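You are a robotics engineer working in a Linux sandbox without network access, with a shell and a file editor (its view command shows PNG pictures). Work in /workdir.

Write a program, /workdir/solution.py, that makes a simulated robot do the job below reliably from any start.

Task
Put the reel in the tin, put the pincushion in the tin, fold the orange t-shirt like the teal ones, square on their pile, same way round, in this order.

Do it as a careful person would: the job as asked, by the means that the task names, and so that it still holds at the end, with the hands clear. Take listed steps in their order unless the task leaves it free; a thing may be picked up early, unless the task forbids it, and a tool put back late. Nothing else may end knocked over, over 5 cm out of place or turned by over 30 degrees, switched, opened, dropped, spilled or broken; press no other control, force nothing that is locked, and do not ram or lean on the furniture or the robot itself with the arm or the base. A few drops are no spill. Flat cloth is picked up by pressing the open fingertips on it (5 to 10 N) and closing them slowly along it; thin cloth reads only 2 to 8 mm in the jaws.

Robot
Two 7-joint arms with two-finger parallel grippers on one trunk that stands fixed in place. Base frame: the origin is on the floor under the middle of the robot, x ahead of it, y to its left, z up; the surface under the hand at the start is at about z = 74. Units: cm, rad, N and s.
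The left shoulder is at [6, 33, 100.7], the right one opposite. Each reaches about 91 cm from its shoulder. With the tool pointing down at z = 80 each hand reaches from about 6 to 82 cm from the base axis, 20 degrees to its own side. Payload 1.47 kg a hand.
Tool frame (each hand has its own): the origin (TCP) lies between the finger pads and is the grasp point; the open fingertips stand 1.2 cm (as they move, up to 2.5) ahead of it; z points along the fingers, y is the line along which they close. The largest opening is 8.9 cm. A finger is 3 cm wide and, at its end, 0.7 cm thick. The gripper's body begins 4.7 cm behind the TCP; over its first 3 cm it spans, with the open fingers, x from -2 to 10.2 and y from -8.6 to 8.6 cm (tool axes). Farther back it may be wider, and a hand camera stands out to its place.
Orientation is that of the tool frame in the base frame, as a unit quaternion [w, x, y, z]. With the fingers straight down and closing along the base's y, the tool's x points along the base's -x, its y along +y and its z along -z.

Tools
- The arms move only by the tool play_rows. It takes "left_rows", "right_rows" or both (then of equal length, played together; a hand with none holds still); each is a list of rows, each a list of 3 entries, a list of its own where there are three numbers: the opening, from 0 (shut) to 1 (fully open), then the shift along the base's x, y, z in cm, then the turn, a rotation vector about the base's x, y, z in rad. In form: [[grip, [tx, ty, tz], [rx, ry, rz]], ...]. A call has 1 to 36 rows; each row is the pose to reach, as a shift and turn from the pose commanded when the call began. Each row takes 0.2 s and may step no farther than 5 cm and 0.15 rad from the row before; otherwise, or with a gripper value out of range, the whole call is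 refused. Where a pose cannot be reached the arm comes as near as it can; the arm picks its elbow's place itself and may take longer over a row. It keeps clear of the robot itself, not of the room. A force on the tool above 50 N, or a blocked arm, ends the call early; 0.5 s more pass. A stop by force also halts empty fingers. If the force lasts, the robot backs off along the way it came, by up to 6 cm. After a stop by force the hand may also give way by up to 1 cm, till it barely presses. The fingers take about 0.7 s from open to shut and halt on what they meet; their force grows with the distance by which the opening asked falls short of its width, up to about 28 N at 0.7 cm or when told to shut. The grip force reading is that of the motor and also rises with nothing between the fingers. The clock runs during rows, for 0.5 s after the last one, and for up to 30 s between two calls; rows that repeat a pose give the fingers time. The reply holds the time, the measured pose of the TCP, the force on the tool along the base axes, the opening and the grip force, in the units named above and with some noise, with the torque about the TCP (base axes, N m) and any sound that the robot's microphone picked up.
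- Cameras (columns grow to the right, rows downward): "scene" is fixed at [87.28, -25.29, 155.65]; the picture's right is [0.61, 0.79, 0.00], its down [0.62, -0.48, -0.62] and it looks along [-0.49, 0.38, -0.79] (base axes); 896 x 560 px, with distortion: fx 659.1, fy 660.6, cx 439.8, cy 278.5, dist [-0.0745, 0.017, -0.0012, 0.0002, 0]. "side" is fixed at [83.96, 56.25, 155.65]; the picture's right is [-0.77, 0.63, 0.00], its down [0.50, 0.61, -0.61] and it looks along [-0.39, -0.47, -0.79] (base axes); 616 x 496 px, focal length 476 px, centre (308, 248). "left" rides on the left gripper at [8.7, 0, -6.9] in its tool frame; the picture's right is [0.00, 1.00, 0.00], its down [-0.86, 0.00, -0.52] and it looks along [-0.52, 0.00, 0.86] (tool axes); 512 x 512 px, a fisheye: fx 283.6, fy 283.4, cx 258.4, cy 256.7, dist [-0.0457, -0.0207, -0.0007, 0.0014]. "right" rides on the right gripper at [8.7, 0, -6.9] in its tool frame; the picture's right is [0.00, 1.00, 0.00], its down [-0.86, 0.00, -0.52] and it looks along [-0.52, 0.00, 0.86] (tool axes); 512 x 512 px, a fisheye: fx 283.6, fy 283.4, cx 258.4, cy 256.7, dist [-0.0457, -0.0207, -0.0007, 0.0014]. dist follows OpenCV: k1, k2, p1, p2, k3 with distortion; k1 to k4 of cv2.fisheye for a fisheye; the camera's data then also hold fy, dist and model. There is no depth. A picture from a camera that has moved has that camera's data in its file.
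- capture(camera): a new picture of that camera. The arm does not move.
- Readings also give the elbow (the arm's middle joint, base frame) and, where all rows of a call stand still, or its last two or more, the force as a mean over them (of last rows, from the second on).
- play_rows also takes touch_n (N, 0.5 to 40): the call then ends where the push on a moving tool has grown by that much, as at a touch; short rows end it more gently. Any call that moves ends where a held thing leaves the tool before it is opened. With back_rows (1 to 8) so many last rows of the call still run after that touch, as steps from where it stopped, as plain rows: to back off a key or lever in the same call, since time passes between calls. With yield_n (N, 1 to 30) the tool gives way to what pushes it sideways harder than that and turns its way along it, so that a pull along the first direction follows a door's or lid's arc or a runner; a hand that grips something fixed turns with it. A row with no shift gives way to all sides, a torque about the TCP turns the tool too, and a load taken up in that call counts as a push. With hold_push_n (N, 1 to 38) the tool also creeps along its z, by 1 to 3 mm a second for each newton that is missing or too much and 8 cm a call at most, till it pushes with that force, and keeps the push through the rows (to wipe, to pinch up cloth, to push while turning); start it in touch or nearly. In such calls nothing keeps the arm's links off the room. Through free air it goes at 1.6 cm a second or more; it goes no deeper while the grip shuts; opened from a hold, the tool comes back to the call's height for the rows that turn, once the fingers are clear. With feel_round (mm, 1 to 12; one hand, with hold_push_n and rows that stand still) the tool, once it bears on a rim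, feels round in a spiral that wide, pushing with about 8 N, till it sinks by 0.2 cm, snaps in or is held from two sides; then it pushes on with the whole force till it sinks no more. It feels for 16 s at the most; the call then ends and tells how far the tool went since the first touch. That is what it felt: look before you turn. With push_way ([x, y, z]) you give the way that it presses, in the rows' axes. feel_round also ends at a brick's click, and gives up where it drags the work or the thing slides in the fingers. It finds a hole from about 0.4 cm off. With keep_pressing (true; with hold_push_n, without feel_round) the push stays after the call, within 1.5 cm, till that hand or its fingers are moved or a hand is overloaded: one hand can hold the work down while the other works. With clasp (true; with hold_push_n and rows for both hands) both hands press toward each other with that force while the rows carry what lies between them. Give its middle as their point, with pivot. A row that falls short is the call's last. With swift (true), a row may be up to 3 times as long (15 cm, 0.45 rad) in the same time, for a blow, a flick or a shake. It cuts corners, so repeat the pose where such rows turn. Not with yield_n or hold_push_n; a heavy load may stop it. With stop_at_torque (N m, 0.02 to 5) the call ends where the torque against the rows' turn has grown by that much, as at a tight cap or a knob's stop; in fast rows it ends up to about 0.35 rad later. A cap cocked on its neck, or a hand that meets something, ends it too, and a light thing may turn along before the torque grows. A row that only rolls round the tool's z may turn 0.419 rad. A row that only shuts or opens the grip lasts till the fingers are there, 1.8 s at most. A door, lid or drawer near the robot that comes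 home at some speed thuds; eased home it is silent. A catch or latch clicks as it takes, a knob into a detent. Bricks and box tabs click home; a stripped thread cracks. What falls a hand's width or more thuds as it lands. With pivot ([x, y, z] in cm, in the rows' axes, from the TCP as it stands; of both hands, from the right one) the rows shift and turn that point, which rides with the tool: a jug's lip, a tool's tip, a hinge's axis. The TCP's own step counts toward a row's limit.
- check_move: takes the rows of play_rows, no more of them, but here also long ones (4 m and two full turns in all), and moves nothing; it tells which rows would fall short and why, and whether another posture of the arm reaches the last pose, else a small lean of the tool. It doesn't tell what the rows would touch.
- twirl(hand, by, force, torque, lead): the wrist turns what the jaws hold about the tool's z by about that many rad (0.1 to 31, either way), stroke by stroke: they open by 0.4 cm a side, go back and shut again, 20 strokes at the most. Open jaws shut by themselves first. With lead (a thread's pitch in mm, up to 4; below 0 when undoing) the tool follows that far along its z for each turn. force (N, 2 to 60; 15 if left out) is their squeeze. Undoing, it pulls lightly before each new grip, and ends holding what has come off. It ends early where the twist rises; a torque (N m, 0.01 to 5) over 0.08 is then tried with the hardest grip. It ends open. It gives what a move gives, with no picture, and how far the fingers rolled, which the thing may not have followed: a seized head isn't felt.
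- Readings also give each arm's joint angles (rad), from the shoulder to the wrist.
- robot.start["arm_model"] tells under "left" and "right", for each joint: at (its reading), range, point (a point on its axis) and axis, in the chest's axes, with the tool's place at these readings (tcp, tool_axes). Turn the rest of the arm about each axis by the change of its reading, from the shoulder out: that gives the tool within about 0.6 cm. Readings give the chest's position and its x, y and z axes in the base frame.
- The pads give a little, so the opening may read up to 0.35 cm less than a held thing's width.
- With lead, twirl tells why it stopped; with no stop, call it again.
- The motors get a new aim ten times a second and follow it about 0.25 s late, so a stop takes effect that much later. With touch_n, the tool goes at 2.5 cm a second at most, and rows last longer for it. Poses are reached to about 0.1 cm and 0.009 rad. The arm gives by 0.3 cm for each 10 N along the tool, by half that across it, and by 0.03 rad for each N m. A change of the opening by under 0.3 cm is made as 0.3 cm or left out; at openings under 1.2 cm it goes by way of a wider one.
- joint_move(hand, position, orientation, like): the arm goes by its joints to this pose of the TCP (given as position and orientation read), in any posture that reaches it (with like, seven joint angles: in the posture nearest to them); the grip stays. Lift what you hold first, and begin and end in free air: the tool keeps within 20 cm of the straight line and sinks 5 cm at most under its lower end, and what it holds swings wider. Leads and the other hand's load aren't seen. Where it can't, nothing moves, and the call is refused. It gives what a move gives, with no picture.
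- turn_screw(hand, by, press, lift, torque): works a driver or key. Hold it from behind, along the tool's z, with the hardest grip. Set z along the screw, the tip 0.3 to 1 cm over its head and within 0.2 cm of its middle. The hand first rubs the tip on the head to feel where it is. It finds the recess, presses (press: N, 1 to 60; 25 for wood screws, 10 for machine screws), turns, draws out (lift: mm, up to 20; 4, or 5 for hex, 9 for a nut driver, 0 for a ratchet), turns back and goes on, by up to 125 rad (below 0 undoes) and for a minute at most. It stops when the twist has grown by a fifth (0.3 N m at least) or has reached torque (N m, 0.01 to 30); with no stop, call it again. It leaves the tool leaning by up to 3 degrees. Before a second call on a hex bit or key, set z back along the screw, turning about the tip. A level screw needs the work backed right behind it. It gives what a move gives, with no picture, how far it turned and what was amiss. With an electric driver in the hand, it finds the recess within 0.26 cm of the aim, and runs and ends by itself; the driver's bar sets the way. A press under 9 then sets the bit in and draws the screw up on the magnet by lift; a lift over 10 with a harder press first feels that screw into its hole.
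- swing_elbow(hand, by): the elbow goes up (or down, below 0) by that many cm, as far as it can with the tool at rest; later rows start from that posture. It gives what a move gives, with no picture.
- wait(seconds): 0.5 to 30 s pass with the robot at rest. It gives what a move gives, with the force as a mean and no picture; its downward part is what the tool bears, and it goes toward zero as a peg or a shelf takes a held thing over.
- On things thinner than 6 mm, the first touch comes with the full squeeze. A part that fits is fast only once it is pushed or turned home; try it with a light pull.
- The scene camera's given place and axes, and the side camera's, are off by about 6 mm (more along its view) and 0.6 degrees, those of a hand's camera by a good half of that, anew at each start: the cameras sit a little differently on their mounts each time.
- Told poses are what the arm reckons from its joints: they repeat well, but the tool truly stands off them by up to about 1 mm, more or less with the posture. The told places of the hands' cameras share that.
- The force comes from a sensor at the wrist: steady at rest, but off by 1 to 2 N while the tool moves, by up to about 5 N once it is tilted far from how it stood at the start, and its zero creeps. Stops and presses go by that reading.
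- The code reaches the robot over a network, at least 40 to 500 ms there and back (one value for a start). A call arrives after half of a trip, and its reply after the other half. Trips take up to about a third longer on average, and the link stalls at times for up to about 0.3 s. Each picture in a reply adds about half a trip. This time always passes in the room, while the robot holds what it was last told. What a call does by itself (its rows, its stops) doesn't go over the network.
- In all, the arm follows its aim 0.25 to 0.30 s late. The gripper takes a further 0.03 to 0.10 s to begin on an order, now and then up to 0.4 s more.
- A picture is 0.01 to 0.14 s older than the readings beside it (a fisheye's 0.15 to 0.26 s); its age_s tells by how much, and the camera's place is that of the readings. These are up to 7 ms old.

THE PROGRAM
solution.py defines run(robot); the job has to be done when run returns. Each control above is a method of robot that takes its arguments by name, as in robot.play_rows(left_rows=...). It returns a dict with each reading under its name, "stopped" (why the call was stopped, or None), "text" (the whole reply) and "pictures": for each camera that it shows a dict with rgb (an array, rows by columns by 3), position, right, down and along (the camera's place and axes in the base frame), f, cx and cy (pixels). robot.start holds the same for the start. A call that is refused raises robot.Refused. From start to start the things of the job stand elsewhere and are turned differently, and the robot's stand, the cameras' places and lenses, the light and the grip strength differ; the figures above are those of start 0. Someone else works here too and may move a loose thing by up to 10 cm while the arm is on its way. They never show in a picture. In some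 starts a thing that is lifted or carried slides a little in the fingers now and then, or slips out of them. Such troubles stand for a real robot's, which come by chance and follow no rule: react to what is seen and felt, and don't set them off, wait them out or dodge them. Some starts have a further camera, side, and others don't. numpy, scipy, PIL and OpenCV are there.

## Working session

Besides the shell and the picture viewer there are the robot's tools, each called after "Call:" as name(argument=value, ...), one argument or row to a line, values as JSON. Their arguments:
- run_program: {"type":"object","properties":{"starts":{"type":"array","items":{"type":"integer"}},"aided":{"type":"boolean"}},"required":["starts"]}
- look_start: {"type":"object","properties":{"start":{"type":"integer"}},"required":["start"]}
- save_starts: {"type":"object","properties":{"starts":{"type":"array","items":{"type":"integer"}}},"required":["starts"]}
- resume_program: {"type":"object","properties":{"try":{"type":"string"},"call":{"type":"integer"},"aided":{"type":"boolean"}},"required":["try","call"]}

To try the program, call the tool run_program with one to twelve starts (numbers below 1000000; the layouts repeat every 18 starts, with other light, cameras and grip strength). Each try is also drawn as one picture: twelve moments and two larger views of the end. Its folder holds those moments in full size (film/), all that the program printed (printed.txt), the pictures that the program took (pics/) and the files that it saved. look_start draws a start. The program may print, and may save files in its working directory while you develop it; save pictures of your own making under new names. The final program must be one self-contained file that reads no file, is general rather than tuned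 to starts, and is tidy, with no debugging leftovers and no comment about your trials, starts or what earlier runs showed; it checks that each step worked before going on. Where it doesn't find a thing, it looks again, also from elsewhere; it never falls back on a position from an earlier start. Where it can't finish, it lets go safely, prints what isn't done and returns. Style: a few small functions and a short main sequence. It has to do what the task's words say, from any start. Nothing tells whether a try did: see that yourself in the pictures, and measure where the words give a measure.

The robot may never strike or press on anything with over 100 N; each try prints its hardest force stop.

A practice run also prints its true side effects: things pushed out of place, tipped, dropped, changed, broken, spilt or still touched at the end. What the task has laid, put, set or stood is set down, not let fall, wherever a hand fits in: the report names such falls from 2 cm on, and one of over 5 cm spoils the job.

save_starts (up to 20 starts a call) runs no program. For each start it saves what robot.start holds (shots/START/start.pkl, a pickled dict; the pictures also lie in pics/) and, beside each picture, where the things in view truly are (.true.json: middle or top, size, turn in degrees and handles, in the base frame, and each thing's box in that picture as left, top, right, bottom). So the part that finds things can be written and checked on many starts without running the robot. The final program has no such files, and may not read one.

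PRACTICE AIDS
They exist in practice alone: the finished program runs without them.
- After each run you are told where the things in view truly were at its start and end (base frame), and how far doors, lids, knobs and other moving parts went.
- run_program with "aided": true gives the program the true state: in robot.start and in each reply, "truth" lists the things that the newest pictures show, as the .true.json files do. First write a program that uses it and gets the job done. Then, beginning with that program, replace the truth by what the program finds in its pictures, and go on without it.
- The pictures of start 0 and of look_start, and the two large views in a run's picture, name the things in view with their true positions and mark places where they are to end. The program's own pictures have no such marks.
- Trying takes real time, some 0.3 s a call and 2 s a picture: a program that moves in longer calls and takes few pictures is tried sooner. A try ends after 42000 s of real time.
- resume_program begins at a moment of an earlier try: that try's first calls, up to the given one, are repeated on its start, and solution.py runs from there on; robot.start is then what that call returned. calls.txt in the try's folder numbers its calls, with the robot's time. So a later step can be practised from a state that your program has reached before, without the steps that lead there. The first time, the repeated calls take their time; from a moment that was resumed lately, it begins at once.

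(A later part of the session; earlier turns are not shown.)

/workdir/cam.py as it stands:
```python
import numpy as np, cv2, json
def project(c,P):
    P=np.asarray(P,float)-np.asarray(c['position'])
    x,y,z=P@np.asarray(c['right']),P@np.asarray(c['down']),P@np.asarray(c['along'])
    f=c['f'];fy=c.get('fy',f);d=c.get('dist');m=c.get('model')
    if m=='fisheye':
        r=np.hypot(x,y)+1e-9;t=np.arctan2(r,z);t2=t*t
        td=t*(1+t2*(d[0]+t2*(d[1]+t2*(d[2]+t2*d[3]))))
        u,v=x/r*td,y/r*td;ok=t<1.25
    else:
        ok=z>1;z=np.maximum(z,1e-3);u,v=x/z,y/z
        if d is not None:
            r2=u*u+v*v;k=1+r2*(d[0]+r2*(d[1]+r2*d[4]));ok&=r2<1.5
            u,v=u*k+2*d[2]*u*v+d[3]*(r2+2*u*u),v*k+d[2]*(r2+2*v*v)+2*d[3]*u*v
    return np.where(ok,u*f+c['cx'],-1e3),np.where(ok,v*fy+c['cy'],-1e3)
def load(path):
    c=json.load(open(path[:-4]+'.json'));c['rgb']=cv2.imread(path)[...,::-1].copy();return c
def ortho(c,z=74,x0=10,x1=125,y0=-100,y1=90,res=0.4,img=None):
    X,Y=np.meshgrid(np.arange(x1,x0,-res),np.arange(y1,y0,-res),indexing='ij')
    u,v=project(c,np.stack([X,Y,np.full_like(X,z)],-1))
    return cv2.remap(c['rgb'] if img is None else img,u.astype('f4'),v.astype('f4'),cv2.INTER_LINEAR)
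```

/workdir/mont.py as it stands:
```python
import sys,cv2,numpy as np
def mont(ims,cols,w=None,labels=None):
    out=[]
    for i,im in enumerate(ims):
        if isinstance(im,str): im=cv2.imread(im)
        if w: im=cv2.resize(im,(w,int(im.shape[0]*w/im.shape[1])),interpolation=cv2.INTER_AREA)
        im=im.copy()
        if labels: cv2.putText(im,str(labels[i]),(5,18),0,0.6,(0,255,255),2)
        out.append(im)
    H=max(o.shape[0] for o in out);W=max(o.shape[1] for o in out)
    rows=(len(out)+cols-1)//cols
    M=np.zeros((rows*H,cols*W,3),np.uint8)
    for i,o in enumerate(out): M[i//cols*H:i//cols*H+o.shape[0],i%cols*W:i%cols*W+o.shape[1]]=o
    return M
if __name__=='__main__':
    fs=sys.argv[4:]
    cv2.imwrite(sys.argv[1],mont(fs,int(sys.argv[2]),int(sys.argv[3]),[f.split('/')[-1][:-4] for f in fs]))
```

View /workdir/view/a.png

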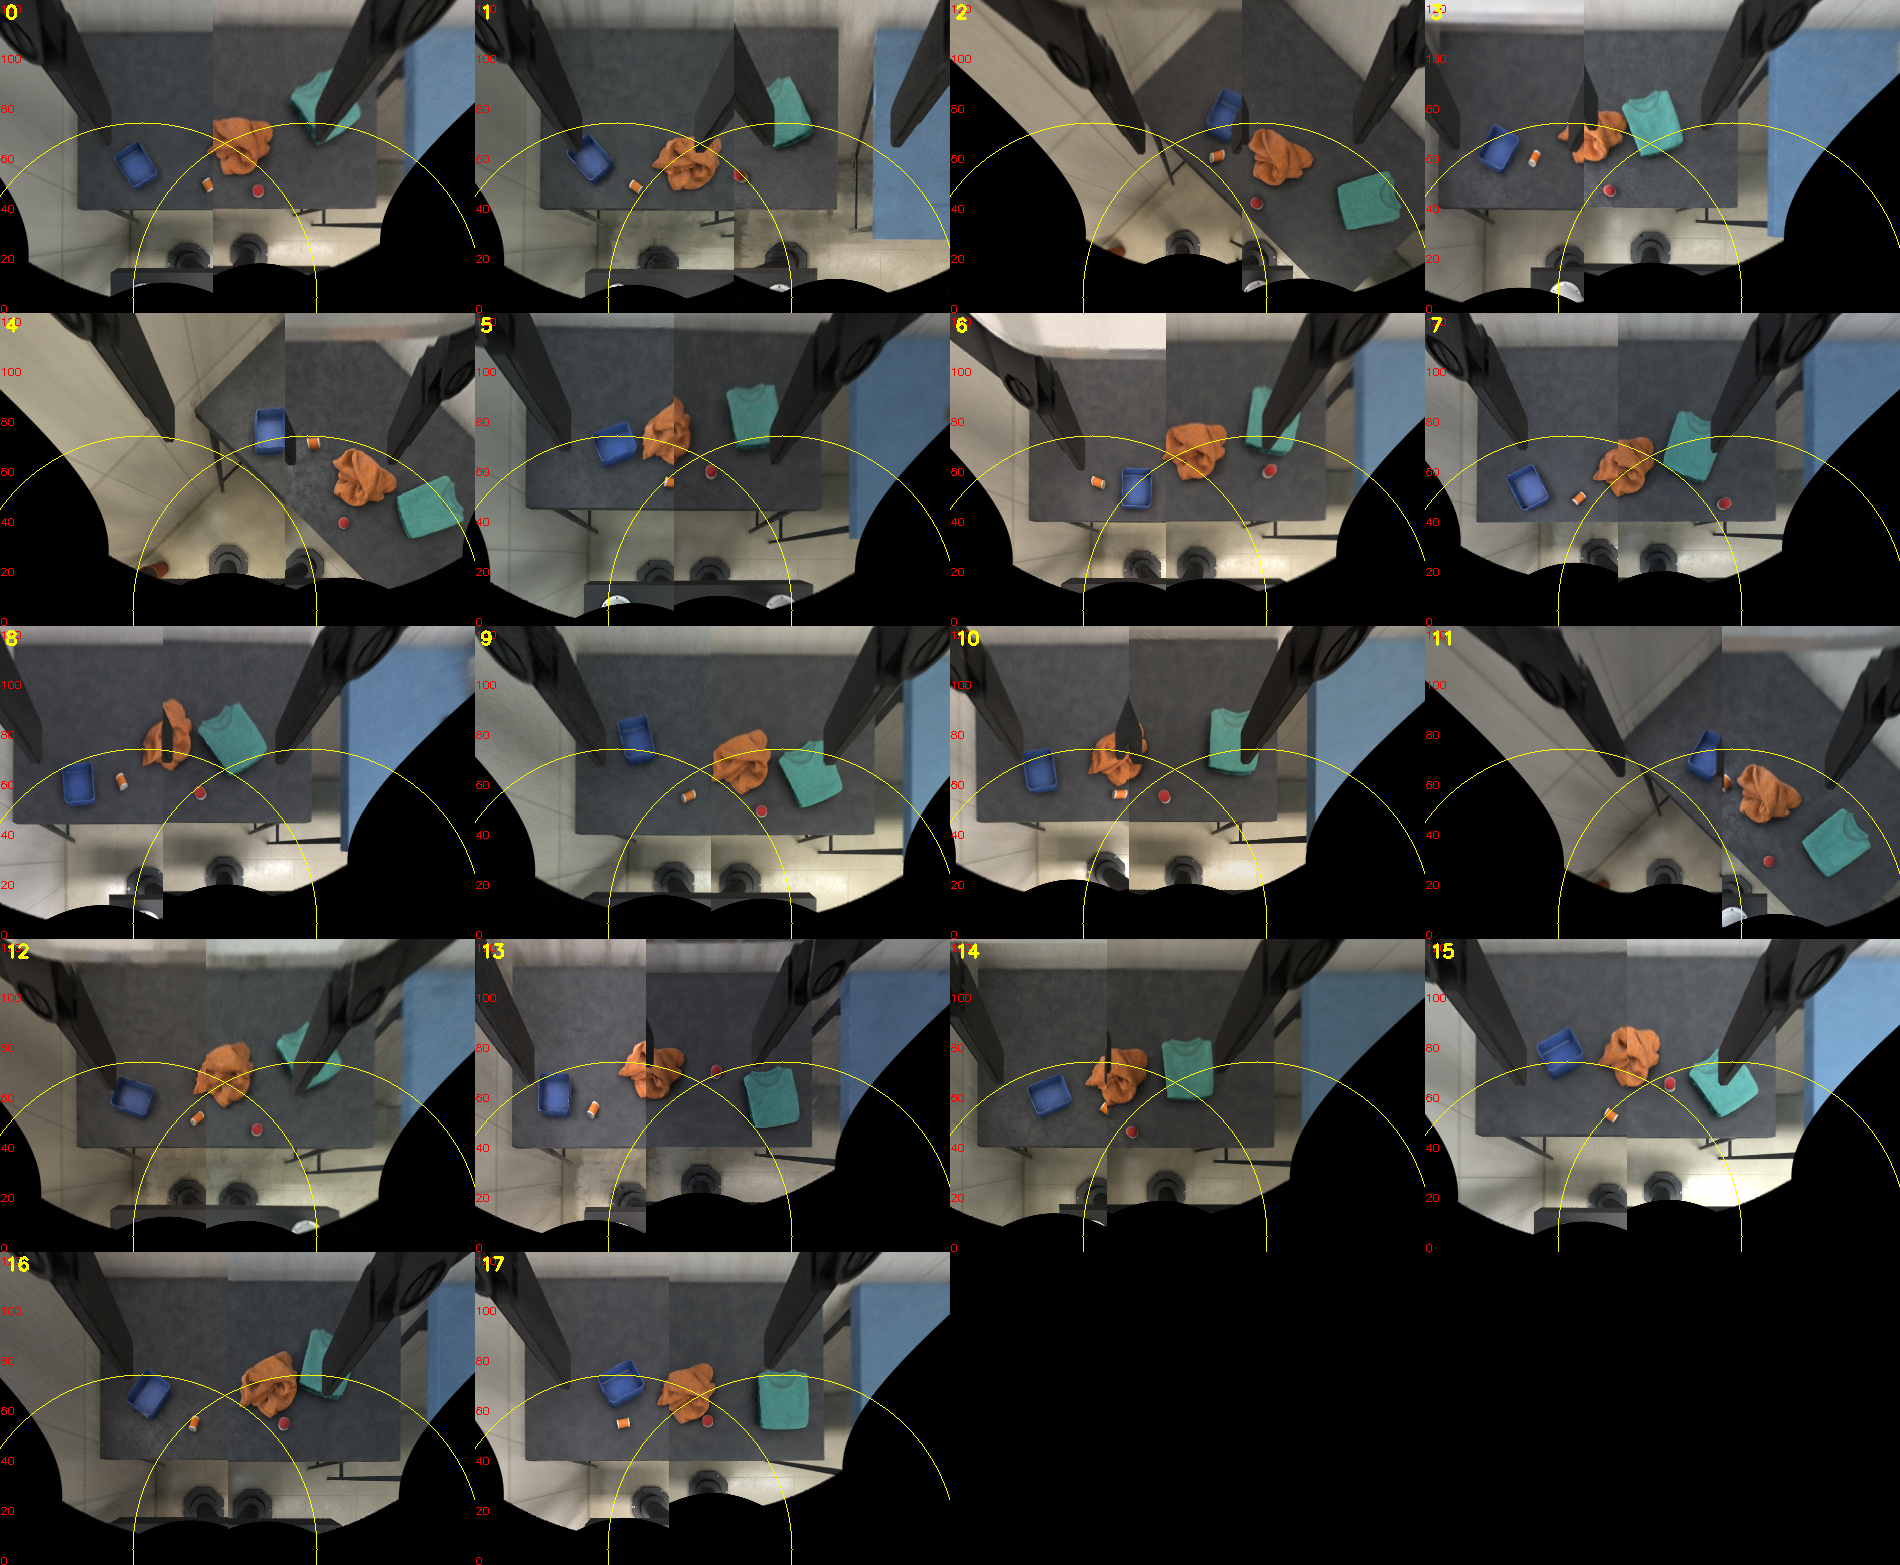

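```bash
cd /workdir
cat > lib0.py <<'E'
import numpy as np, cv2, json, time
from scipy.spatial.transform import Rotation as Rot
DOWN = Rot.from_quat([0, 1, 0, 0])
def pose(yaw=0., tilt=0., roll=0.):
    """tool leaning outward by tilt toward the direction yaw; roll about own z"""
    return Rot.from_euler('z', yaw, degrees=True)*Rot.from_euler('y', -tilt, degrees=True)*DOWN*Rot.from_euler('z', roll, degrees=True)
class Bot:
    def __init__(s, robot):
        s.r = robot; s.last = robot.start
        s.grip = {h: (1. if robot.start[h+'_opening'] > 8.5 else 0. if robot.start[h+'_opening'] < 1.5 else robot.start[h+'_opening']/8.9) for h in ('left', 'right')}
    def pos(s, h): return np.array(s.last[h+'_position'], float)
    def rot(s, h): return Rot.from_quat(np.roll(s.last[h+'_orientation'], -1))
    def go(s, step=4., turn=.13, hold=0, n=None, opts={}, **ways):
        # ways: hand -> list of (pos, rot, grip)
        ways = {h: (w if isinstance(w, list) else [w]) for h, w in ways.items()}
        cur = {h: (s.pos(h), s.rot(h), s.grip[h]) for h in ways}
        base = dict(cur); P = {h: [] for h in ways}
        for k in range(max(map(len, ways.values()))):
            nxt = {}; m = n or 1
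            for h, w in ways.items():
                p, R, g = w[min(k, len(w)-1)]
                nxt[h] = (cur[h][0] if p is None else np.array(p, float), cur[h][1] if R is None else R, cur[h][2] if g is None else g)
                m = max(m, int(np.ceil(np.linalg.norm(nxt[h][0]-cur[h][0])/step)), int(np.ceil((nxt[h][1]*cur[h][1].inv()).magnitude()/turn)))
            for h in ways:
                (p0, R0, g0), (p1, R1, g1) = cur[h], nxt[h]; v = (R1*R0.inv()).as_rotvec()
                for i in range(1, m+1):
                    t = i/m; P[h].append((p0+(p1-p0)*t, Rot.from_rotvec(v*t)*R0, g0+(g1-g0)*t))
            cur = nxt
        for h in ways: P[h] += [P[h][-1]]*hold
        N = len(P[h])
        for a in range(0, N, 36):
            rows = {h+'_rows': [[float(np.clip(g,0,1)), (p-base[h][0]).tolist(), (R*base[h][1].inv()).as_rotvec().tolist()] for p, R, g in P[h][a:a+36]] for h in ways}
            t0=time.time()
            s.last = s.r.play_rows(**rows, **opts)
            for h in ways: base[h] = P[h][min(a+36, N)-1]; s.grip[h] = float(np.clip(base[h][2],0,1))
            if s.last['stopped']: print('STOP', s.last['stopped']); break
        return s.last
    def show(s, tag=''):
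        L = s.last
        print(tag, 't=%.1f' % L['clock'], *[f"{h[0]}:{np.round(s.pos(h),1).tolist()} F{np.round(L[h+'_contact_force'],1).tolist()} o={L[h+'_opening']} g={L[h+'_finger_force']}" for h in ('left', 'right')])
    def snap(s, *cams):
        out = []
        for c in cams:
            r = s.r.capture(camera=c); s.last = r; out.append(r['pictures'][c])
        return out
    def shirt(s):
        for t in s.last.get('truth', []):
            if t['name'] == 'orange t-shirt': return t
E
cat > exp.py <<'E'
def run(robot):
    b = Bot(robot)
    t0=time.time()
    T=b.shirt(); print(T)
    c=np.array(T['centre'])
    print(robot.check_move(right_rows=[[1,(np.array([c[0],c[1],75])-b.pos('right')).tolist(),[0,0,0]]])['text'])
    b.go(right=([c[0]-2,c[1],88],pose(25,15),.7), left=([45,35,105],None,None)); b.show(); print(b.last['text']); print(b.last['pictures'].keys(), time.time()-t0)
    b.go(right=([c[0],c[1],76],None,None),opts=dict(touch_n=5)); b.show('touch'); print(time.time()-t0)
    b.snap('right')
    b.go(right=(None,None,0),n=6,hold=3); b.show('shut'); print(time.time()-t0)
    b.go(right=([55,0,125],pose(45,40),0)); b.show('up'); print(time.time()-t0)
    b.snap('scene','side','right','left'); print(b.shirt()); print(time.time()-t0)
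E
cat lib0.py exp.py > solution.py
```

```text
(no output)
```

Call:
run_program(
  starts=[7],
  aided=true,
)

```text
start 7: the program crashed; ended at 9 s after 4 calls; force stops 0; side effects: order tee is still touched; picture: runs/003_start7/film.png
truly, at the start (base frame, cm): reel middle [51.0, 28.7, 75.5], turned 43.0 degrees; mending tin top [54.7, 47.5, 74.4], turned -63.0 degrees; pincushion middle [48.4, -28.3, 75.6], turned -25.0 degrees; orange t-shirt middle [62.7, 9.2, 76.6], its own corners (two of the hem, then the upper outer ends) [[64.4, 8.4, 74.1], [61.3, 14.3, 74.1], [59.2, 18.0, 74.5], [68.9, 1.5, 74.1]], the middle of its top edge [63.2, 20.7, 74.1], 24% lying open; tin middle [54.7, 47.5, 75.7], turned -63.0 degrees; folded teal t-shirt middle [69.1, -16.2, 77.1], turned -110.0 degrees; folded teal t-shirt middle [69.6, -16.9, 75.0], turned -113.0 degrees
truly, at the end (base frame, cm): reel middle [51.0, 28.7, 75.5], turned 43.0 degrees; mending tin top [54.7, 47.5, 74.4], turned -63.0 degrees; pincushion middle [48.4, -28.3, 75.6], turned -25.0 degrees; orange t-shirt middle [63.1, 9.2, 75.6], its own corners (two of the hem, then the upper outer ends) [[65.1, 8.9, 74.1], [61.5, 14.6, 74.1], [59.5, 18.2, 74.6], [69.1, 1.3, 74.1]], the middle of its top edge [63.2, 20.9, 74.1], 25% lying open; folded teal t-shirt middle [69.1, -16.2, 77.1], turned -110.0 degrees; folded teal t-shirt middle [69.6, -16.9, 75.0], turned -113.0 degrees; tin middle [54.7, 47.5, 75.7], turned -63.0 degrees
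{'name': 'orange t-shirt', 'centre': [62.7, 9.2, 76.6], 'corners': [[66.6, 20.0, 74.8], [51.7, 13.2, 74.5], [55.4, 2.1, 76.3], [72.2, -0.4, 74.8]], 'top_z': 81.3, 'own_corners': [[64.4, 8.4, 74.1], [61.3, 14.3, 74.1], [59.2, 18.0, 74.5], [68.9, 1.5, 74.1]], 'lies_open': 0.24, 'neck': [63.2, 20.7, 74.1]}
every row is in reach
 t=3.0 l:[45.0, 35.0, 105.0] F[0.2, 0.0, 0.0] o=8.88 g=0.1 r:[60.8, 9.0, 88.1] F[0.2, -0.2, 0.0] o=6.24 g=0.2
clock: 3.0
left_position: [45.02, 35.0, 105.02]
left_orientation: [0.0, -0.001, 1.0, 0.0]
left_contact_force: [0.2, 0.0, 0.0]
left_ft_torque: [0.01, 0.03, 0.02]
left_opening: 8.88
left_finger_force: 0.1
left_joint angles: [1.176, -0.609, -0.939, 2.082, -0.483, 1.464, -2.751]
left_elbow: [4.41, 47.7, 126.49]
right_position: [60.78, 9.05, 88.14]
right_orientation: [0.127, -0.215, 0.968, 0.027]
right_contact_force: [0.2, -0.2, 0.0]
right_ft_torque: [0.03, 0.03, 0.01]
right_opening: 6.24
right_finger_force: 0.2
right_joint angles: [0.497, 0.67, 0.23, 1.438, -0.281, 0.81, -2.747]
right_elbow: [24.9, -21.3, 120.5]
left joints allow a turn about the tool's z of: [0.873, -6.283]
right joints allow a turn about the tool's z of: [6.283, -0.524]
chest position: [-0.0, 0.0, 100.69]
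chest axes: [[1.0, 0.0, 0.0], [0.0, 1.0, 0.0], [0.0, 0.0, 1.0]]
dict_keys([]) 6.700510501861572
STOP stopped in row 4 (right hand): the force on the tool changed by as much as was asked; the commanded pose now lies on the row's line, as far along as the tool got
touch t=8.3 l:[45.0, 35.0, 105.0] F[0.1, 0.1, 0.0] o=8.88 g=0.0 r:[62.4, 9.3, 78.0] F[0.0, 0.5, 2.8] o=6.24 g=0.3
68.74561309814453
Traceback (most recent call last):
  File "solution.py", line 58, in run
    b.go(right=(None,None,0),n=6,hold=3); b.show('shut'); print(time.time()-t0)
    ~~~~^^^^^^^^^^^^^^^^^^^^^^^^^^^^^^^^
  File "solution.py", line 16, in go
    cur = {h: (s.pos(h), s.rot(h), s.grip[h]) for h in ways}
               ~~~~~^^^
  File "solution.py", line 11, in pos
    def pos(s, h): return np.array(s.last[h+'_position'], float)
                                   ~~~~~~^^^^^^^^^^^^^^^
KeyError: 'right_position'
```

```bash
cd /workdir; python3 - <<'E'
s=open('lib0.py').read()
s=s.replace("r = s.r.capture(camera=c); s.last = r; out","r = s.r.capture(camera=c); s.last = {**s.last, **r}; out")
open('lib0.py','w').write(s)
E
cat > exp.py <<'E'
def run(robot):
    b = Bot(robot)
    t0=time.time(); print('wall',time.strftime('%X'))
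    T=b.shirt(); print(T)
    c=np.array(T['centre'])
    b.go(right=([c[0]-2,c[1],84],pose(25,15),.7), left=([45,35,105],None,None)); b.show(); print(time.time()-t0)
    b.go(right=([c[0],c[1],77],None,None),step=2); b.show('touch'); print(time.time()-t0)
    b.go(right=(None,None,0),n=3,hold=2); b.show('shut'); print(time.time()-t0)
    b.go(right=([55,0,125],pose(45,40),0),left=([45,38,100],pose(-75,50),None)); b.show('up'); print(time.time()-t0)
    b.snap('scene','side','right','left'); print(b.shirt()); print(time.time()-t0)
    b.last=robot.wait(seconds=2); b.show(); print(time.time()-t0);print('wall',time.strftime('%X'))
E
cat lib0.py exp.py > solution.py
```

```text
(no output)
```

Call:
run_program(
  starts=[7,12,17],
  aided=true,
)

```text
start 7: the program ran to its end; ended at 13 s after 9 calls; force stops 0; side effects: order tee is still touched; picture: runs/004_start7/film.png
truly, at the start (base frame, cm): reel middle [51.0, 28.7, 75.5], turned 43.0 degrees; mending tin top [54.7, 47.5, 74.4], turned -63.0 degrees; pincushion middle [48.4, -28.3, 75.6], turned -25.0 degrees; orange t-shirt middle [62.7, 9.2, 76.6], its own corners (two of the hem, then the upper outer ends) [[64.4, 8.4, 74.1], [61.3, 14.3, 74.1], [59.2, 18.0, 74.5], [68.9, 1.5, 74.1]], the middle of its top edge [63.2, 20.7, 74.1], 24% lying open; tin middle [54.7, 47.5, 75.7], turned -63.0 degrees; folded teal t-shirt middle [69.1, -16.2, 77.1], turned -110.0 degrees; folded teal t-shirt middle [69.6, -16.9, 75.0], turned -113.0 degrees
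truly, at the end (base frame, cm): reel middle [51.0, 28.7, 75.5], turned 43.0 degrees; mending tin top [54.7, 47.5, 74.4], turned -63.0 degrees; pincushion middle [48.4, -28.3, 75.6], turned -25.0 degrees; orange t-shirt middle [59.3, 3.5, 104.4], its own corners (two of the hem, then the upper outer ends) [[62.1, 4.5, 100.5], [60.9, 6.3, 98.9], [57.4, 6.9, 99.9], [64.9, 3.2, 97.7]], the middle of its top edge [59.2, 12.9, 100.3], 15% lying open; tin middle [54.7, 47.5, 75.7], turned -63.0 degrees; folded teal t-shirt middle [69.1, -16.2, 77.1], turned -110.0 degrees; folded teal t-shirt middle [69.6, -16.9, 75.0], turned -113.0 degrees
wall 19:56:17
{'name': 'orange t-shirt', 'centre': [62.7, 9.2, 76.6], 'corners': [[66.6, 20.0, 74.8], [51.7, 13.2, 74.5], [55.4, 2.1, 76.3], [72.2, -0.4, 74.8]], 'top_z': 81.3, 'own_corners': [[64.4, 8.4, 74.1], [61.3, 14.3, 74.1], [59.2, 18.0, 74.5], [68.9, 1.5, 74.1]], 'lies_open': 0.24, 'neck': [63.2, 20.7, 74.1]}
 t=2.1 l:[45.0, 35.0, 105.0] F[-0.1, -0.1, 0.0] o=8.88 g=0.1 r:[60.8, 9.3, 84.1] F[0.4, -0.1, 0.6] o=6.24 g=0.2
15.198219537734985
touch t=3.6 l:[45.0, 35.0, 105.0] F[0.3, 0.0, 0.0] o=8.88 g=0.0 r:[62.8, 9.2, 77.6] F[-1.7, -1.1, 8.5] o=6.33 g=2.1
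101.06115508079529
shut t=6.7 l:[45.0, 35.0, 105.0] F[0.1, 0.0, 0.1] o=8.88 g=0.1 r:[62.9, 9.4, 78.0] F[-0.6, 0.1, 12.2] o=1.51 g=27.8
291.7578983306885
up t=9.3 l:[45.0, 36.6, 102.1] F[-0.1, 0.3, -0.1] o=8.88 g=0.1 r:[57.2, 2.6, 109.4] F[0.1, -0.4, -0.7] o=1.37 g=24.6
400.0427510738373
{'name': 'orange t-shirt', 'centre': [59.3, 3.5, 104.4], 'corners': [[61.6, 12.9, 103.3], [50.4, 2.7, 101.2], [53.8, -3.6, 104.5], [68.0, 0.6, 98.1]], 'top_z': 111.3, 'own_corners': [[62.1, 4.5, 100.6], [61.0, 6.3, 98.9], [57.4, 6.9, 99.9], [64.9, 3.2, 97.7]], 'lies_open': 0.15, 'neck': [59.2, 13.0, 100.3]}
441.8663213253021
 t=12.9 l:[44.9, 36.6, 102.1] F[-0.1, 0.3, -0.1] o=8.88 g=0.1 r:[57.2, 2.6, 109.5] F[0.2, -0.3, -0.7] o=1.37 g=24.7
554.9704439640045
wall 20:05:32

start 12: the program ran to its end; ended at 14 s after 9 calls; force stops 0; side effects: order tee is still touched; picture: runs/004_start12/film.png
truly, at the start (base frame, cm): reel middle [52.4, 11.5, 75.5], turned -138.0 degrees; mending tin top [59.9, 36.0, 74.4], turned 161.0 degrees; pincushion middle [48.2, -12.5, 75.6], turned -113.0 degrees; orange t-shirt middle [69.4, -0.4, 76.6], its own corners (two of the hem, then the upper outer ends) [[71.2, -0.7, 74.1], [66.9, 4.4, 74.1], [64.2, 7.6, 74.5], [77.1, -6.6, 74.1]], the middle of its top edge [67.5, 11.0, 74.1], 24% lying open; tin middle [59.9, 36.0, 75.7], turned 161.0 degrees
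truly, at the end (base frame, cm): reel middle [52.4, 11.5, 75.5], turned -138.0 degrees; mending tin top [59.9, 36.0, 74.4], turned 161.0 degrees; pincushion middle [48.2, -12.5, 75.6], turned -113.0 degrees; orange t-shirt middle [65.2, 0.5, 90.7], its own corners (two of the hem, then the upper outer ends) [[67.2, 2.1, 89.3], [66.2, 2.5, 85.9], [62.0, 2.5, 86.5], [71.8, 1.3, 83.5]], the middle of its top edge [63.8, 7.6, 85.2], 14% lying open; tin middle [59.9, 36.0, 75.7], turned 161.0 degrees; folded teal t-shirt middle [75.6, -31.1, 77.1], turned -62.0 degrees; folded teal t-shirt middle [76.9, -31.7, 75.0], turned -65.0 degrees
wall 19:56:11
{'name': 'orange t-shirt', 'centre': [69.4, -0.4, 76.6], 'corners': [[71.0, 11.0, 74.8], [57.8, 1.4, 74.5], [64.4, -9.1, 77.1], [80.7, -7.8, 74.7]], 'top_z': 81.3, 'own_corners': [[71.2, -0.7, 74.1], [66.9, 4.4, 74.1], [64.2, 7.6, 74.5], [77.1, -6.6, 74.1]], 'lies_open': 0.24, 'neck': [67.5, 11.0, 74.1]}
 t=3.4 l:[45.0, 35.0, 105.0] F[0.1, -0.1, 0.3] o=8.88 g=0.0 r:[67.4, -0.3, 84.0] F[-0.2, -0.6, -0.5] o=6.24 g=0.1
17.84350037574768
touch t=4.9 l:[45.0, 35.0, 105.0] F[0.1, -0.1, 0.5] o=8.88 g=0.0 r:[69.5, -0.3, 77.6] F[-1.9, -0.7, 7.3] o=6.31 g=1.9
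90.5210509300232
shut t=8.0 l:[45.0, 35.0, 105.0] F[0.1, 0.1, 0.5] o=8.88 g=0.0 r:[69.7, -0.1, 78.1] F[-1.2, -0.3, 10.4] o=1.48 g=27.4
288.59593868255615
STOP stopped in row 7 (left hand): the arm was blocked (forearm on something outside); the commanded pose is now the measured one
up t=10.0 l:[45.0, 36.3, 103.0] F[-0.1, -0.1, 0.4] o=8.88 g=0.1 r:[63.4, -0.2, 97.2] F[0.2, -0.4, 1.3] o=1.4 g=26.0
368.6133553981781
{'name': 'orange t-shirt', 'centre': [65.2, 0.5, 90.7], 'corners': [[65.0, 9.2, 85.6], [56.2, -0.9, 87.7], [63.2, -7.2, 89.9], [74.0, -1.6, 84.2]], 'top_z': 97.4, 'own_corners': [[67.2, 2.1, 89.4], [66.2, 2.6, 85.9], [62.0, 2.6, 86.5], [71.9, 1.1, 83.6]], 'lies_open': 0.15, 'neck': [63.4, 8.0, 85.4]}
403.8765654563904
 t=13.5 l:[45.1, 36.3, 103.0] F[-0.2, -0.2, 0.1] o=8.88 g=0.1 r:[63.3, -0.3, 96.4] F[0.2, -1.4, -1.5] o=1.4 g=26.0
511.7934465408325
wall 20:04:42

start 17: the program ran to its end; ended at 12 s after 9 calls; force stops 0; side effects: order tee is still touched; picture: runs/004_start17/film.png
truly, at the start (base frame, cm): reel middle [55.5, 31.0, 75.5], turned 11.0 degrees; mending tin top [69.6, 31.7, 74.4], turned -152.0 degrees; pincushion middle [57.5, -3.4, 75.6], turned 98.0 degrees; orange t-shirt middle [68.3, 4.2, 76.6], its own corners (two of the hem, then the upper outer ends) [[70.1, 3.7, 74.1], [66.4, 9.2, 74.1], [64.0, 12.7, 74.5], [75.3, -2.8, 74.1]], the middle of its top edge [67.7, 15.7, 74.1], 24% lying open; tin middle [69.6, 31.7, 75.7], turned -152.0 degrees; folded teal t-shirt middle [65.1, -31.0, 77.1], turned -89.0 degrees; folded teal t-shirt middle [66.1, -31.8, 75.0], turned -92.0 degrees
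truly, at the end (base frame, cm): reel middle [55.5, 31.0, 75.5], turned 11.0 degrees; mending tin top [69.6, 31.7, 74.4], turned -152.0 degrees; pincushion middle [57.5, -3.4, 75.6], turned 98.0 degrees; orange t-shirt middle [61.0, 2.1, 104.4], its own corners (two of the hem, then the upper outer ends) [[63.5, 3.5, 102.0], [62.0, 4.2, 99.1], [58.1, 4.9, 99.8], [67.0, 2.7, 97.9]], the middle of its top edge [60.2, 10.8, 99.6], 16% lying open; tin middle [69.6, 31.7, 75.7], turned -152.0 degrees
wall 19:56:15
{'name': 'orange t-shirt', 'centre': [68.3, 4.2, 76.6], 'corners': [[71.1, 15.4, 74.8], [57.0, 7.2, 74.5], [62.5, -3.9, 77.1], [78.7, -4.4, 74.8]], 'top_z': 81.3, 'own_corners': [[70.1, 3.7, 74.1], [66.4, 9.2, 74.1], [64.0, 12.7, 74.5], [75.3, -2.8, 74.1]], 'lies_open': 0.24, 'neck': [67.7, 15.7, 74.1]}
 t=2.2 l:[45.0, 35.0, 105.0] F[0.0, -0.1, -0.1] o=8.89 g=0.0 r:[66.2, 4.2, 84.0] F[0.6, -0.4, -0.9] o=6.25 g=0.0
19.314610481262207
touch t=3.6 l:[45.0, 35.0, 105.0] F[0.0, 0.0, -0.1] o=8.89 g=0.0 r:[68.5, 4.4, 77.6] F[-0.6, -1.4, 6.7] o=6.31 g=1.1
97.23482632637024
shut t=6.2 l:[44.9, 35.0, 105.0] F[-0.1, 0.0, -0.1] o=8.89 g=0.1 r:[68.7, 4.5, 78.1] F[0.2, 0.0, 10.8] o=1.56 g=26.3
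272.01827096939087
up t=8.8 l:[45.1, 36.7, 102.0] F[-1.1, 0.5, -2.1] o=8.89 g=0.0 r:[58.9, 1.0, 109.5] F[1.1, -0.5, -2.1] o=1.43 g=23.1
375.22451305389404
{'name': 'orange t-shirt', 'centre': [61.0, 2.1, 104.3], 'corners': [[61.8, 11.8, 100.1], [51.6, 0.2, 101.9], [57.5, -5.8, 103.7], [69.7, -0.1, 98.5]], 'top_z': 111.1, 'own_corners': [[63.5, 3.5, 102.0], [62.1, 4.2, 99.1], [58.1, 4.8, 99.8], [66.7, 3.0, 97.8]], 'lies_open': 0.15, 'neck': [60.1, 11.0, 99.7]}
402.32394003868103
 t=12.0 l:[45.1, 36.8, 102.0] F[-1.1, 0.4, -2.0] o=8.89 g=0.1 r:[58.9, 1.1, 109.5] F[1.0, 0.3, -2.0] o=1.43 g=22.7
511.10628747940063
wall 20:04:46
```

```bash
cd /workdir; ls runs runs/*/ | head -60
```

```text
runs:
002_start7
003_start7
004_start12
004_start17
004_start7

runs/002_start7/:
pics

runs/003_start7/:
calls.txt
film
film.png
pics
printed.txt
solution.py

runs/004_start12/:
calls.txt
film
film.png
pics
printed.txt
solution.py

runs/004_start17/:
calls.txt
film
film.png
pics
printed.txt
solution.py

runs/004_start7/:
calls.txt
film
film.png
pics
printed.txt
solution.py
```

```bash
cd /workdir
cut -c1-400 runs/004_start7/calls.txt; ls runs/004_start7/pics runs/004_start7/film; python3 mont.py view/a.png 2 900 runs/004_start7/pics/00[1-9]*.png
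```

```text
1 2.1 s play_rows
2 3.6 s play_rows
3 6.7 s play_rows
4 9.3 s play_rows
5 9.5 s capture
6 9.7 s capture
7 9.9 s capture
8 10.2 s capture
9 12.9 s wait
runs/004_start7/film:
00_0s.png
01_0s.png
02_7s.png
03_7s.png
04_7s.png
05_7s.png
06_9s.png
07_9s.png
08_9s.png
09_9s.png
10_13s.png
11_13s.png

runs/004_start7/pics:
000_left.json
000_left.png
000_right.json
000_right.png
000_scene.json
000_scene.png
000_side.json
000_side.png
006_scene.json
006_scene.png
007_side.json
007_side.png
008_right.json
008_right.png
009_left.json
009_left.png
```

View /workdir/runs/004_start7/film.png

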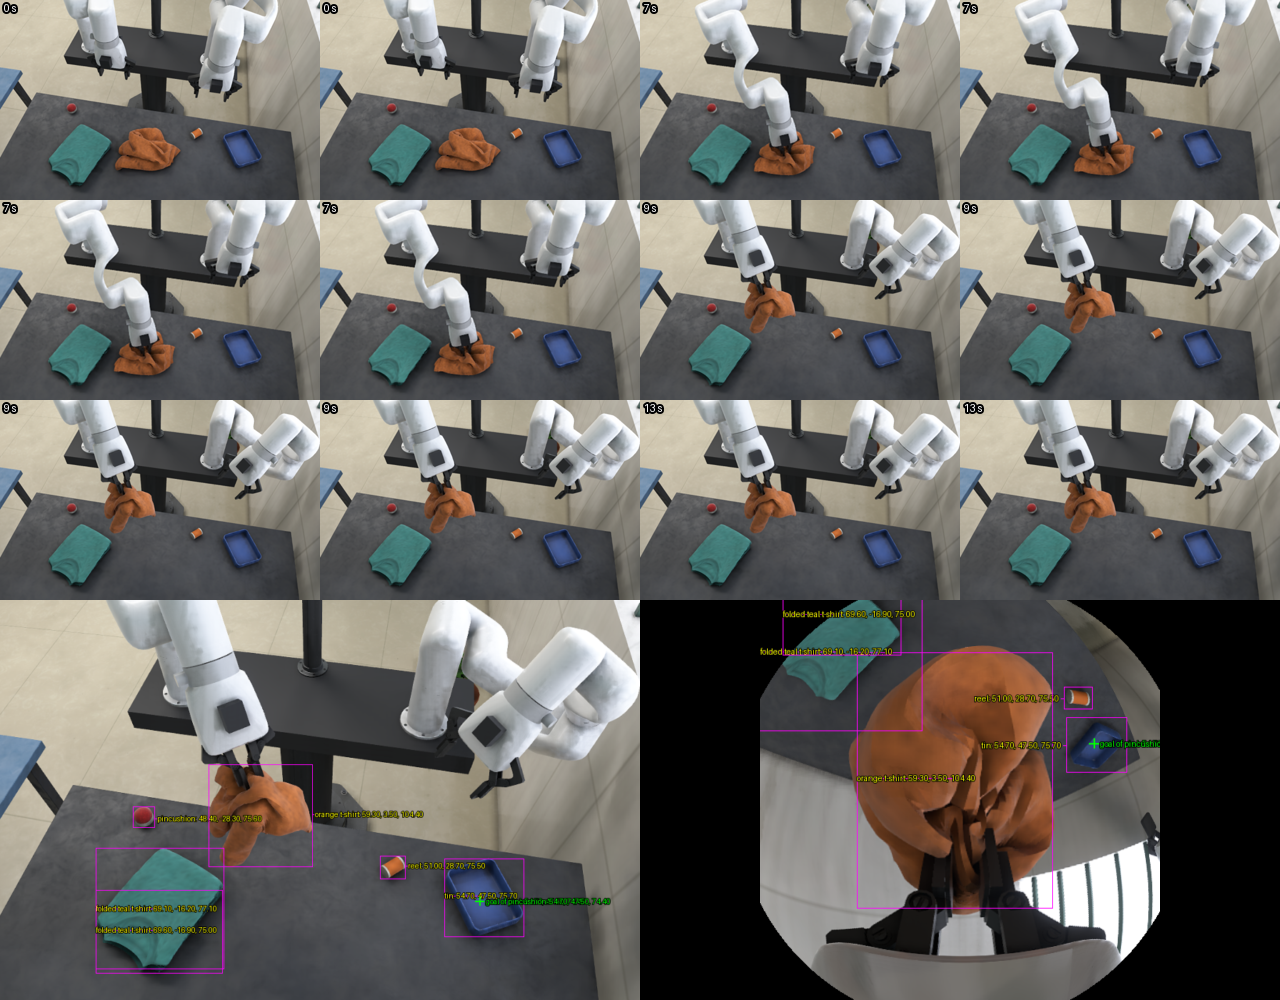

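```bash
cd /workdir; cat > kin.py <<'E'
import numpy as np, pickle
from scipy.spatial.transform import Rotation as Rot
M=pickle.load(open('/workdir/shots/0/start.pkl','rb'))['arm_model']
def fk(h,q,M=M):
    m=M[h];R=np.eye(3);t=np.array([0,0,100.7]);pts=[];ax=[]
    for p,a,q0,qi in zip(m['point'],m['axis'],m['at'],q):
        p=np.array(p);a=np.array(a)/np.linalg.norm(a)
        pts.append(R@p+t);ax.append(R@a)
        r=Rot.from_rotvec(a*(qi-q0)).as_matrix()
        t=R@(p-r@p)+t;R=R@r
    return R@np.array(m['tcp'])+t,R@np.array(m['tool_axes']).T,np.array(pts),np.array(ax)
if __name__=='__main__':
    np.set_printoptions(precision=2,suppress=True)
    for h in('left','right'):
        p,R,pts,ax=fk(h,np.zeros(7));print(h,p,R,pts,ax,sep='\n')
    print(fk('right',[0.497, 0.67, 0.23, 1.438, -0.281, 0.81, -2.747])[0])
E
python3 kin.py; python3 -c "
import pickle
for i in range(18):
    d=pickle.load(open(f'shots/{i}/start.pkl','rb'));print(i,d['left_joint angles'],d['right_joint angles'])"
```

```text
left
[ -4.1   33.   188.94]
[[-1. -0. -0.]
 [ 0. -1.  0.]
 [-0.  0.  1.]]
[[  6.    33.   100.7 ]
 [  6.    33.   100.7 ]
 [  6.    33.   130.  ]
 [ 11.25  33.   130.  ]
 [  3.5   33.   164.26]
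 [  3.5   33.   164.26]
 [ -4.1   33.   173.96]]
[[ 0.  0. -1.]
 [-0.  1.  0.]
 [ 0.  0. -1.]
 [-0.  1.  0.]
 [ 0.  0. -1.]
 [ 0.  1.  0.]
 [ 0. -0. -1.]]
right
[ -4.1  -33.   188.92]
[[-1. -0.  0.]
 [ 0. -1.  0.]
 [ 0.  0.  1.]]
[[  6.   -33.   100.7 ]
 [  6.   -33.   100.7 ]
 [  6.   -33.   130.  ]
 [ 11.25 -33.01 130.  ]
 [  3.5  -33.   164.24]
 [  3.5  -33.   164.24]
 [ -4.1  -33.   173.94]]
[[ 0.  0.  1.]
 [ 0.  1.  0.]
 [-0.  0.  1.]
 [ 0.  1. -0.]
 [ 0.  0.  1.]
 [ 0.  1.  0.]
 [ 0.  0.  1.]]
[60.81  8.94 88.1 ]
0 [0.621, -0.452, -0.269, 2.105, -0.117, 1.475, -2.756] [1.456, -0.307, -0.892, 2.093, -0.25, 1.255, -2.475]
1 [1.393, -0.878, -0.764, 2.204, -0.564, 1.639, -2.342] [-0.874, -0.278, 0.276, 2.032, 0.077, 1.379, 2.52]
2 [0.586, 0.253, 0.182, 1.703, -0.049, 1.189, -2.363] [-1.218, -0.419, 0.621, 2.07, 0.241, 1.421, 2.463]
3 [-0.815, -0.354, 0.22, 1.99, 0.077, 1.497, 2.527] [0.525, 0.152, 0.183, 1.597, -0.028, 1.395, -2.431]
4 [0.569, 0.173, 0.152, 1.634, -0.026, 1.339, -2.417] [-1.241, -0.372, 0.771, 2.152, 0.269, 1.274, 2.555]
5 [0.81, -0.599, -0.431, 2.124, -0.237, 1.573, -2.695] [0.679, -0.215, -0.003, 1.986, -0.002, 1.37, -2.468]
6 [0.667, -0.333, -0.274, 2.225, -0.094, 1.239, -2.704] [0.967, -0.178, -0.449, 1.99, -0.077, 1.311, -2.599]
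7 [1.391, -0.405, -1.154, 2.03, -0.382, 1.304, -2.765] [0.412, 0.038, 0.204, 1.861, -0.009, 1.244, -2.524]
8 [-1.065, -0.367, 0.511, 2.011, 0.176, 1.456, 2.541] [0.478, 0.145, 0.222, 1.71, -0.033, 1.29, -2.433]
9 [0.702, -0.23, -0.239, 2.028, -0.056, 1.339, -2.662] [1.593, -0.784, -0.932, 2.028, -0.602, 1.635, -2.354]
10 [-1.548, -0.466, 1.14, 2.032, 0.433, 1.339, 2.583] [0.534, 0.04, 0.08, 1.861, -0.003, 1.241, -2.525]
11 [0.768, 0.332, 0.049, 1.527, -0.016, 1.283, -2.325] [-1.025, -0.518, 0.394, 2.236, 0.194, 1.393, 2.426]
12 [1.442, -0.714, -0.824, 2.154, -0.503, 1.525, -2.36] [0.794, -0.241, -0.12, 2.039, -0.03, 1.342, -2.457]
13 [-1.124, -0.614, 0.621, 2.225, 0.344, 1.443, 2.501] [0.375, 0.26, 0.321, 1.466, -0.082, 1.428, -2.445]
14 [-1.328, -0.442, 0.738, 2.08, 0.297, 1.403, 2.452] [0.695, 0.267, 0.086, 1.494, -0.023, 1.381, -2.36]
15 [1.171, -0.709, -0.677, 2.227, -0.419, 1.508, -2.494] [0.503, -0.023, 0.068, 1.899, 0.002, 1.264, -2.569]
16 [0.972, -0.194, -0.452, 1.944, -0.086, 1.374, -2.599] [1.482, -0.428, -0.881, 2.044, -0.332, 1.389, -2.431]
17 [1.438, -0.771, -0.977, 2.11, -0.616, 1.534, -2.496] [0.101, 0.302, 0.511, 1.478, -0.148, 1.4, -2.522]
```

```bash
cd /workdir
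cat > lib1.py <<'E'
import numpy as np, cv2, json, time, pickle
from scipy.spatial.transform import Rotation as Rot
HANDS = ('left', 'right')
OTHER = {'left': 'right', 'right': 'left'}
SIDE = {'left': 1, 'right': -1}
SHOULDER = {h: np.array([6., 33.*SIDE[h], 100.7]) for h in HANDS}
UP = np.array([0., 0., 1.])
LOG = open('log.txt', 'w')
def log(*a):
    print(*a, file=LOG, flush=True)
def unit(v):
    v = np.asarray(v, float); return v/(np.linalg.norm(v)+1e-12)
def outward(h, p):
    return unit([p[0]-SHOULDER[h][0], p[1]-SHOULDER[h][1], 0])
def natural(h, p, z):
    x = unit(np.cross(z, np.cross(UP, outward(h, p-24.7*z))))
    return np.stack([x, np.cross(z, x), z], 1)
def frame(h, p, z, roll):
    return Rot.from_matrix(natural(h, p, z))*Rot.from_rotvec([0, 0, roll])
def roll_of(h, p, R):
    M = R.as_matrix(); x = natural(h, p, M[:, 2]).T@M[:, 0]
    return np.arctan2(x[1], x[0])
def lean(h, p, tilt, way=None):
    t = np.radians(tilt)
    return np.sin(t)*(outward(h, p) if way is None else unit([way[0], way[1], 0]))-np.cos(t)*UP
def pose(h, p, tilt=0., roll=0., close=None, way=None):
    p = np.asarray(p, float); z = lean(h, p, tilt, way)
    if close is not None:
        y = natural(h, p, z).T@np.append(close, 0)[:3]
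        roll = np.degrees(np.arctan(-y[0]/(y[1]+1e-9)))
    return frame(h, p, z, np.radians(roll))
def stretch(h, p, z):
    return np.linalg.norm(p-24.7*z-7.6*natural(h, p, z)[:, 0]-SHOULDER[h])
def least_tilt(h, p, lim=62.5):
    for t in range(0, 91, 2):
        if stretch(h, np.asarray(p, float), lean(h, p, t)) < lim: return t
def posture(h, p, tilt):
    z = lean(h, p, tilt); o = outward(h, p); w = p-24.7*z-7.6*natural(h, p, z)[:, 0]-SHOULDER[h]
    d = np.linalg.norm(w); a, b = 29.77, 35.13
    bend = np.arccos(np.clip((d*d-a*a-b*b)/(2*a*b), -1, 1))
    q2 = np.arctan2(w@o, w[2])-np.arctan2(b*np.sin(bend), a+b*np.cos(bend))-.1773
    q4 = bend+.1773+.2225
    return [-SIDE[h]*np.arctan2(o[1], o[0]), q2, 0, q4, 0, np.pi-np.radians(tilt)-q2-q4, 0]
class Bot:
    def __init__(s, robot):
        s.r = robot; s.last = dict(robot.start); s.t0 = time.time(); s.n = 0
        s.grip = {h: (0. if robot.start[h+'_finger_force'] > 8 else min(1, robot.start[h+'_opening']/8.88)) for h in HANDS}
    def pos(s, h): return np.array(s.last[h+'_position'], float)
    def rot(s, h): return Rot.from_quat(np.roll(s.last[h+'_orientation'], -1))
    def take(s, r):
        s.last.update(r); s.n += 1; return r
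    def jump(s, h, p, tilt):
        p = np.array(p, float)
        s.take(s.r.joint_move(hand=h, position=p.tolist(), orientation=np.roll(pose(h, p, tilt).as_quat(), 1).tolist(), like=[float(v) for v in posture(h, p, tilt)]))
        s.show('jump')
    def go(s, step=4.8, turn=.14, hold=0, n=1, opts={}, tag='', **ways):
        ways = {h: (w if isinstance(w, list) else [w]) for h, w in ways.items()}
        cur = {h: (s.pos(h), s.rot(h), s.grip[h]) for h in ways}
        base = dict(cur); P = {h: [] for h in ways}
        for k in range(max(map(len, ways.values()))):
            nxt = {}; m = n
            for h, w in ways.items():
                p, R, g, *more = w[k] if k < len(w) else (None, None, None)
                nxt[h] = (cur[h][0] if p is None else np.array(p, float), cur[h][1] if R is None else R, cur[h][2] if g is None else g)
                m = max(m, *more, int(np.ceil(np.linalg.norm(nxt[h][0]-cur[h][0])/step)))
            while True:
                seg = {h: [between(h, cur[h], nxt[h], i/m) for i in range(m+1)] for h in ways}
                worst = max((b[1]*a[1].inv()).magnitude() for w in seg.values() for a, b in zip(w, w[1:]))
                if worst <= turn: break
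                m = max(m+1, int(m*worst/turn))
            for h in ways: P[h] += seg[h][1:]
            cur = nxt
        for h in ways: P[h] += [P[h][-1]]*hold
        N = len(P[h])
        for a in range(0, N, 36):
            rows = {h+'_rows': [[float(np.clip(g,0,1)), (p-base[h][0]).tolist(), (R*base[h][1].inv()).as_rotvec().tolist()] for p, R, g in P[h][a:a+36]] for h in ways}
            s.take(s.r.play_rows(**rows, **opts))
            for h in ways: base[h] = P[h][min(a+36, N)-1]; s.grip[h] = float(np.clip(base[h][2],0,1))
            if s.last['stopped']: log('STOP', s.last['stopped']); break
        miss = max(np.linalg.norm(s.pos(h)-cur[h][0]) for h in ways)
        s.show(f'{tag} rows={N} miss={miss:.1f}')
        extra = [l for l in s.last['text'].split('\n') if not l.startswith(('left_', 'right_', 'clock', 'chest', 'left joints', 'right joints'))]
        if extra: log('   TEXT', extra)
        return s.last
    def show(s, tag=''):
        L = s.last
        log(f'#{s.n}', tag, 't=%.1f real=%d' % (L['clock'], time.time()-s.t0), *[f"\n     {h[0]}:{np.round(s.pos(h),1).tolist()} F{np.round(L[h+'_contact_force'],1).tolist()} o={L[h+'_opening']} g={L[h+'_finger_force']} q={np.round(L[h+'_joint angles'],2).tolist()}" for h in HANDS])
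    def snap(s, *cams):
        out = []
        for c in cams:
            r = s.take(s.r.capture(camera=c)); out.append(r['pictures'][c])
        T = s.shirt()
        if T: log(f'#{s.n} TRUTH', json.dumps({k: T[k] for k in ('centre', 'own_corners', 'neck', 'lies_open', 'top_z') if k in T}))
        return out
    def shirt(s):
        for t in s.last.get('truth', []):
            if t['name'] == 'orange t-shirt': return t
def between(h, a, b, t):
    p = a[0]+(b[0]-a[0])*t
    za, zb = a[1].as_matrix()[:, 2], b[1].as_matrix()[:, 2]
    ra, rb = roll_of(h, a[0], a[1]), roll_of(h, b[0], b[1])
    if (a[1]*b[1].inv()).magnitude() < 1 and abs(ra-rb) < 3:
        R = Rot.from_rotvec((b[1]*a[1].inv()).as_rotvec()*t)*a[1]
    else:
        R = frame(h, p, unit(za+(zb-za)*t), ra+(rb-ra)*t)
    return p, R, a[2]+(b[2]-a[2])*t
E
cat > t.py <<'E'
from lib1 import *
from kin import fk
np.set_printoptions(precision=2,suppress=True)
for h in HANDS:
  for p,t in [((50,25,105),30),((55,0,148),60),((55,0,93),90),((48,0,93),90),((55,0,110),90),((55,0,85),80),((70,0,76.5),20)]:
    p=np.array(p,float);q=posture(h,p,t);P,R,_,_=fk(h,q)
    print(h,p,t,np.array(q),P,(Rot.from_matrix(R)*pose(h,p,t).inv()).magnitude().round(3),stretch(h,p,lean(h,p,t)).round(1))
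for r in range(66,92,2): print(r,least_tilt('left',[6+r,33,76.5]),least_tilt('left',[6+r,33,76.5],64),least_tilt('left',[6+r,33,100]),least_tilt('left',[6+r,33,120]))
E
python3 t.py
```

```text
Traceback (most recent call last):
  File "/workdir/t.py", line 7, in <module>
    print(h,p,t,np.array(q),P,(Rot.from_matrix(R)*pose(h,p,t).inv()).magnitude().round(3),stretch(h,p,lean(h,p,t)).round(1))
                              ^^^^^^^^^^^^^^^^^^^^^^^^^^^^^^^^^^^^^^^^^^^^^^^^^^^^^^^^
AttributeError: 'float' object has no attribute 'round'
```

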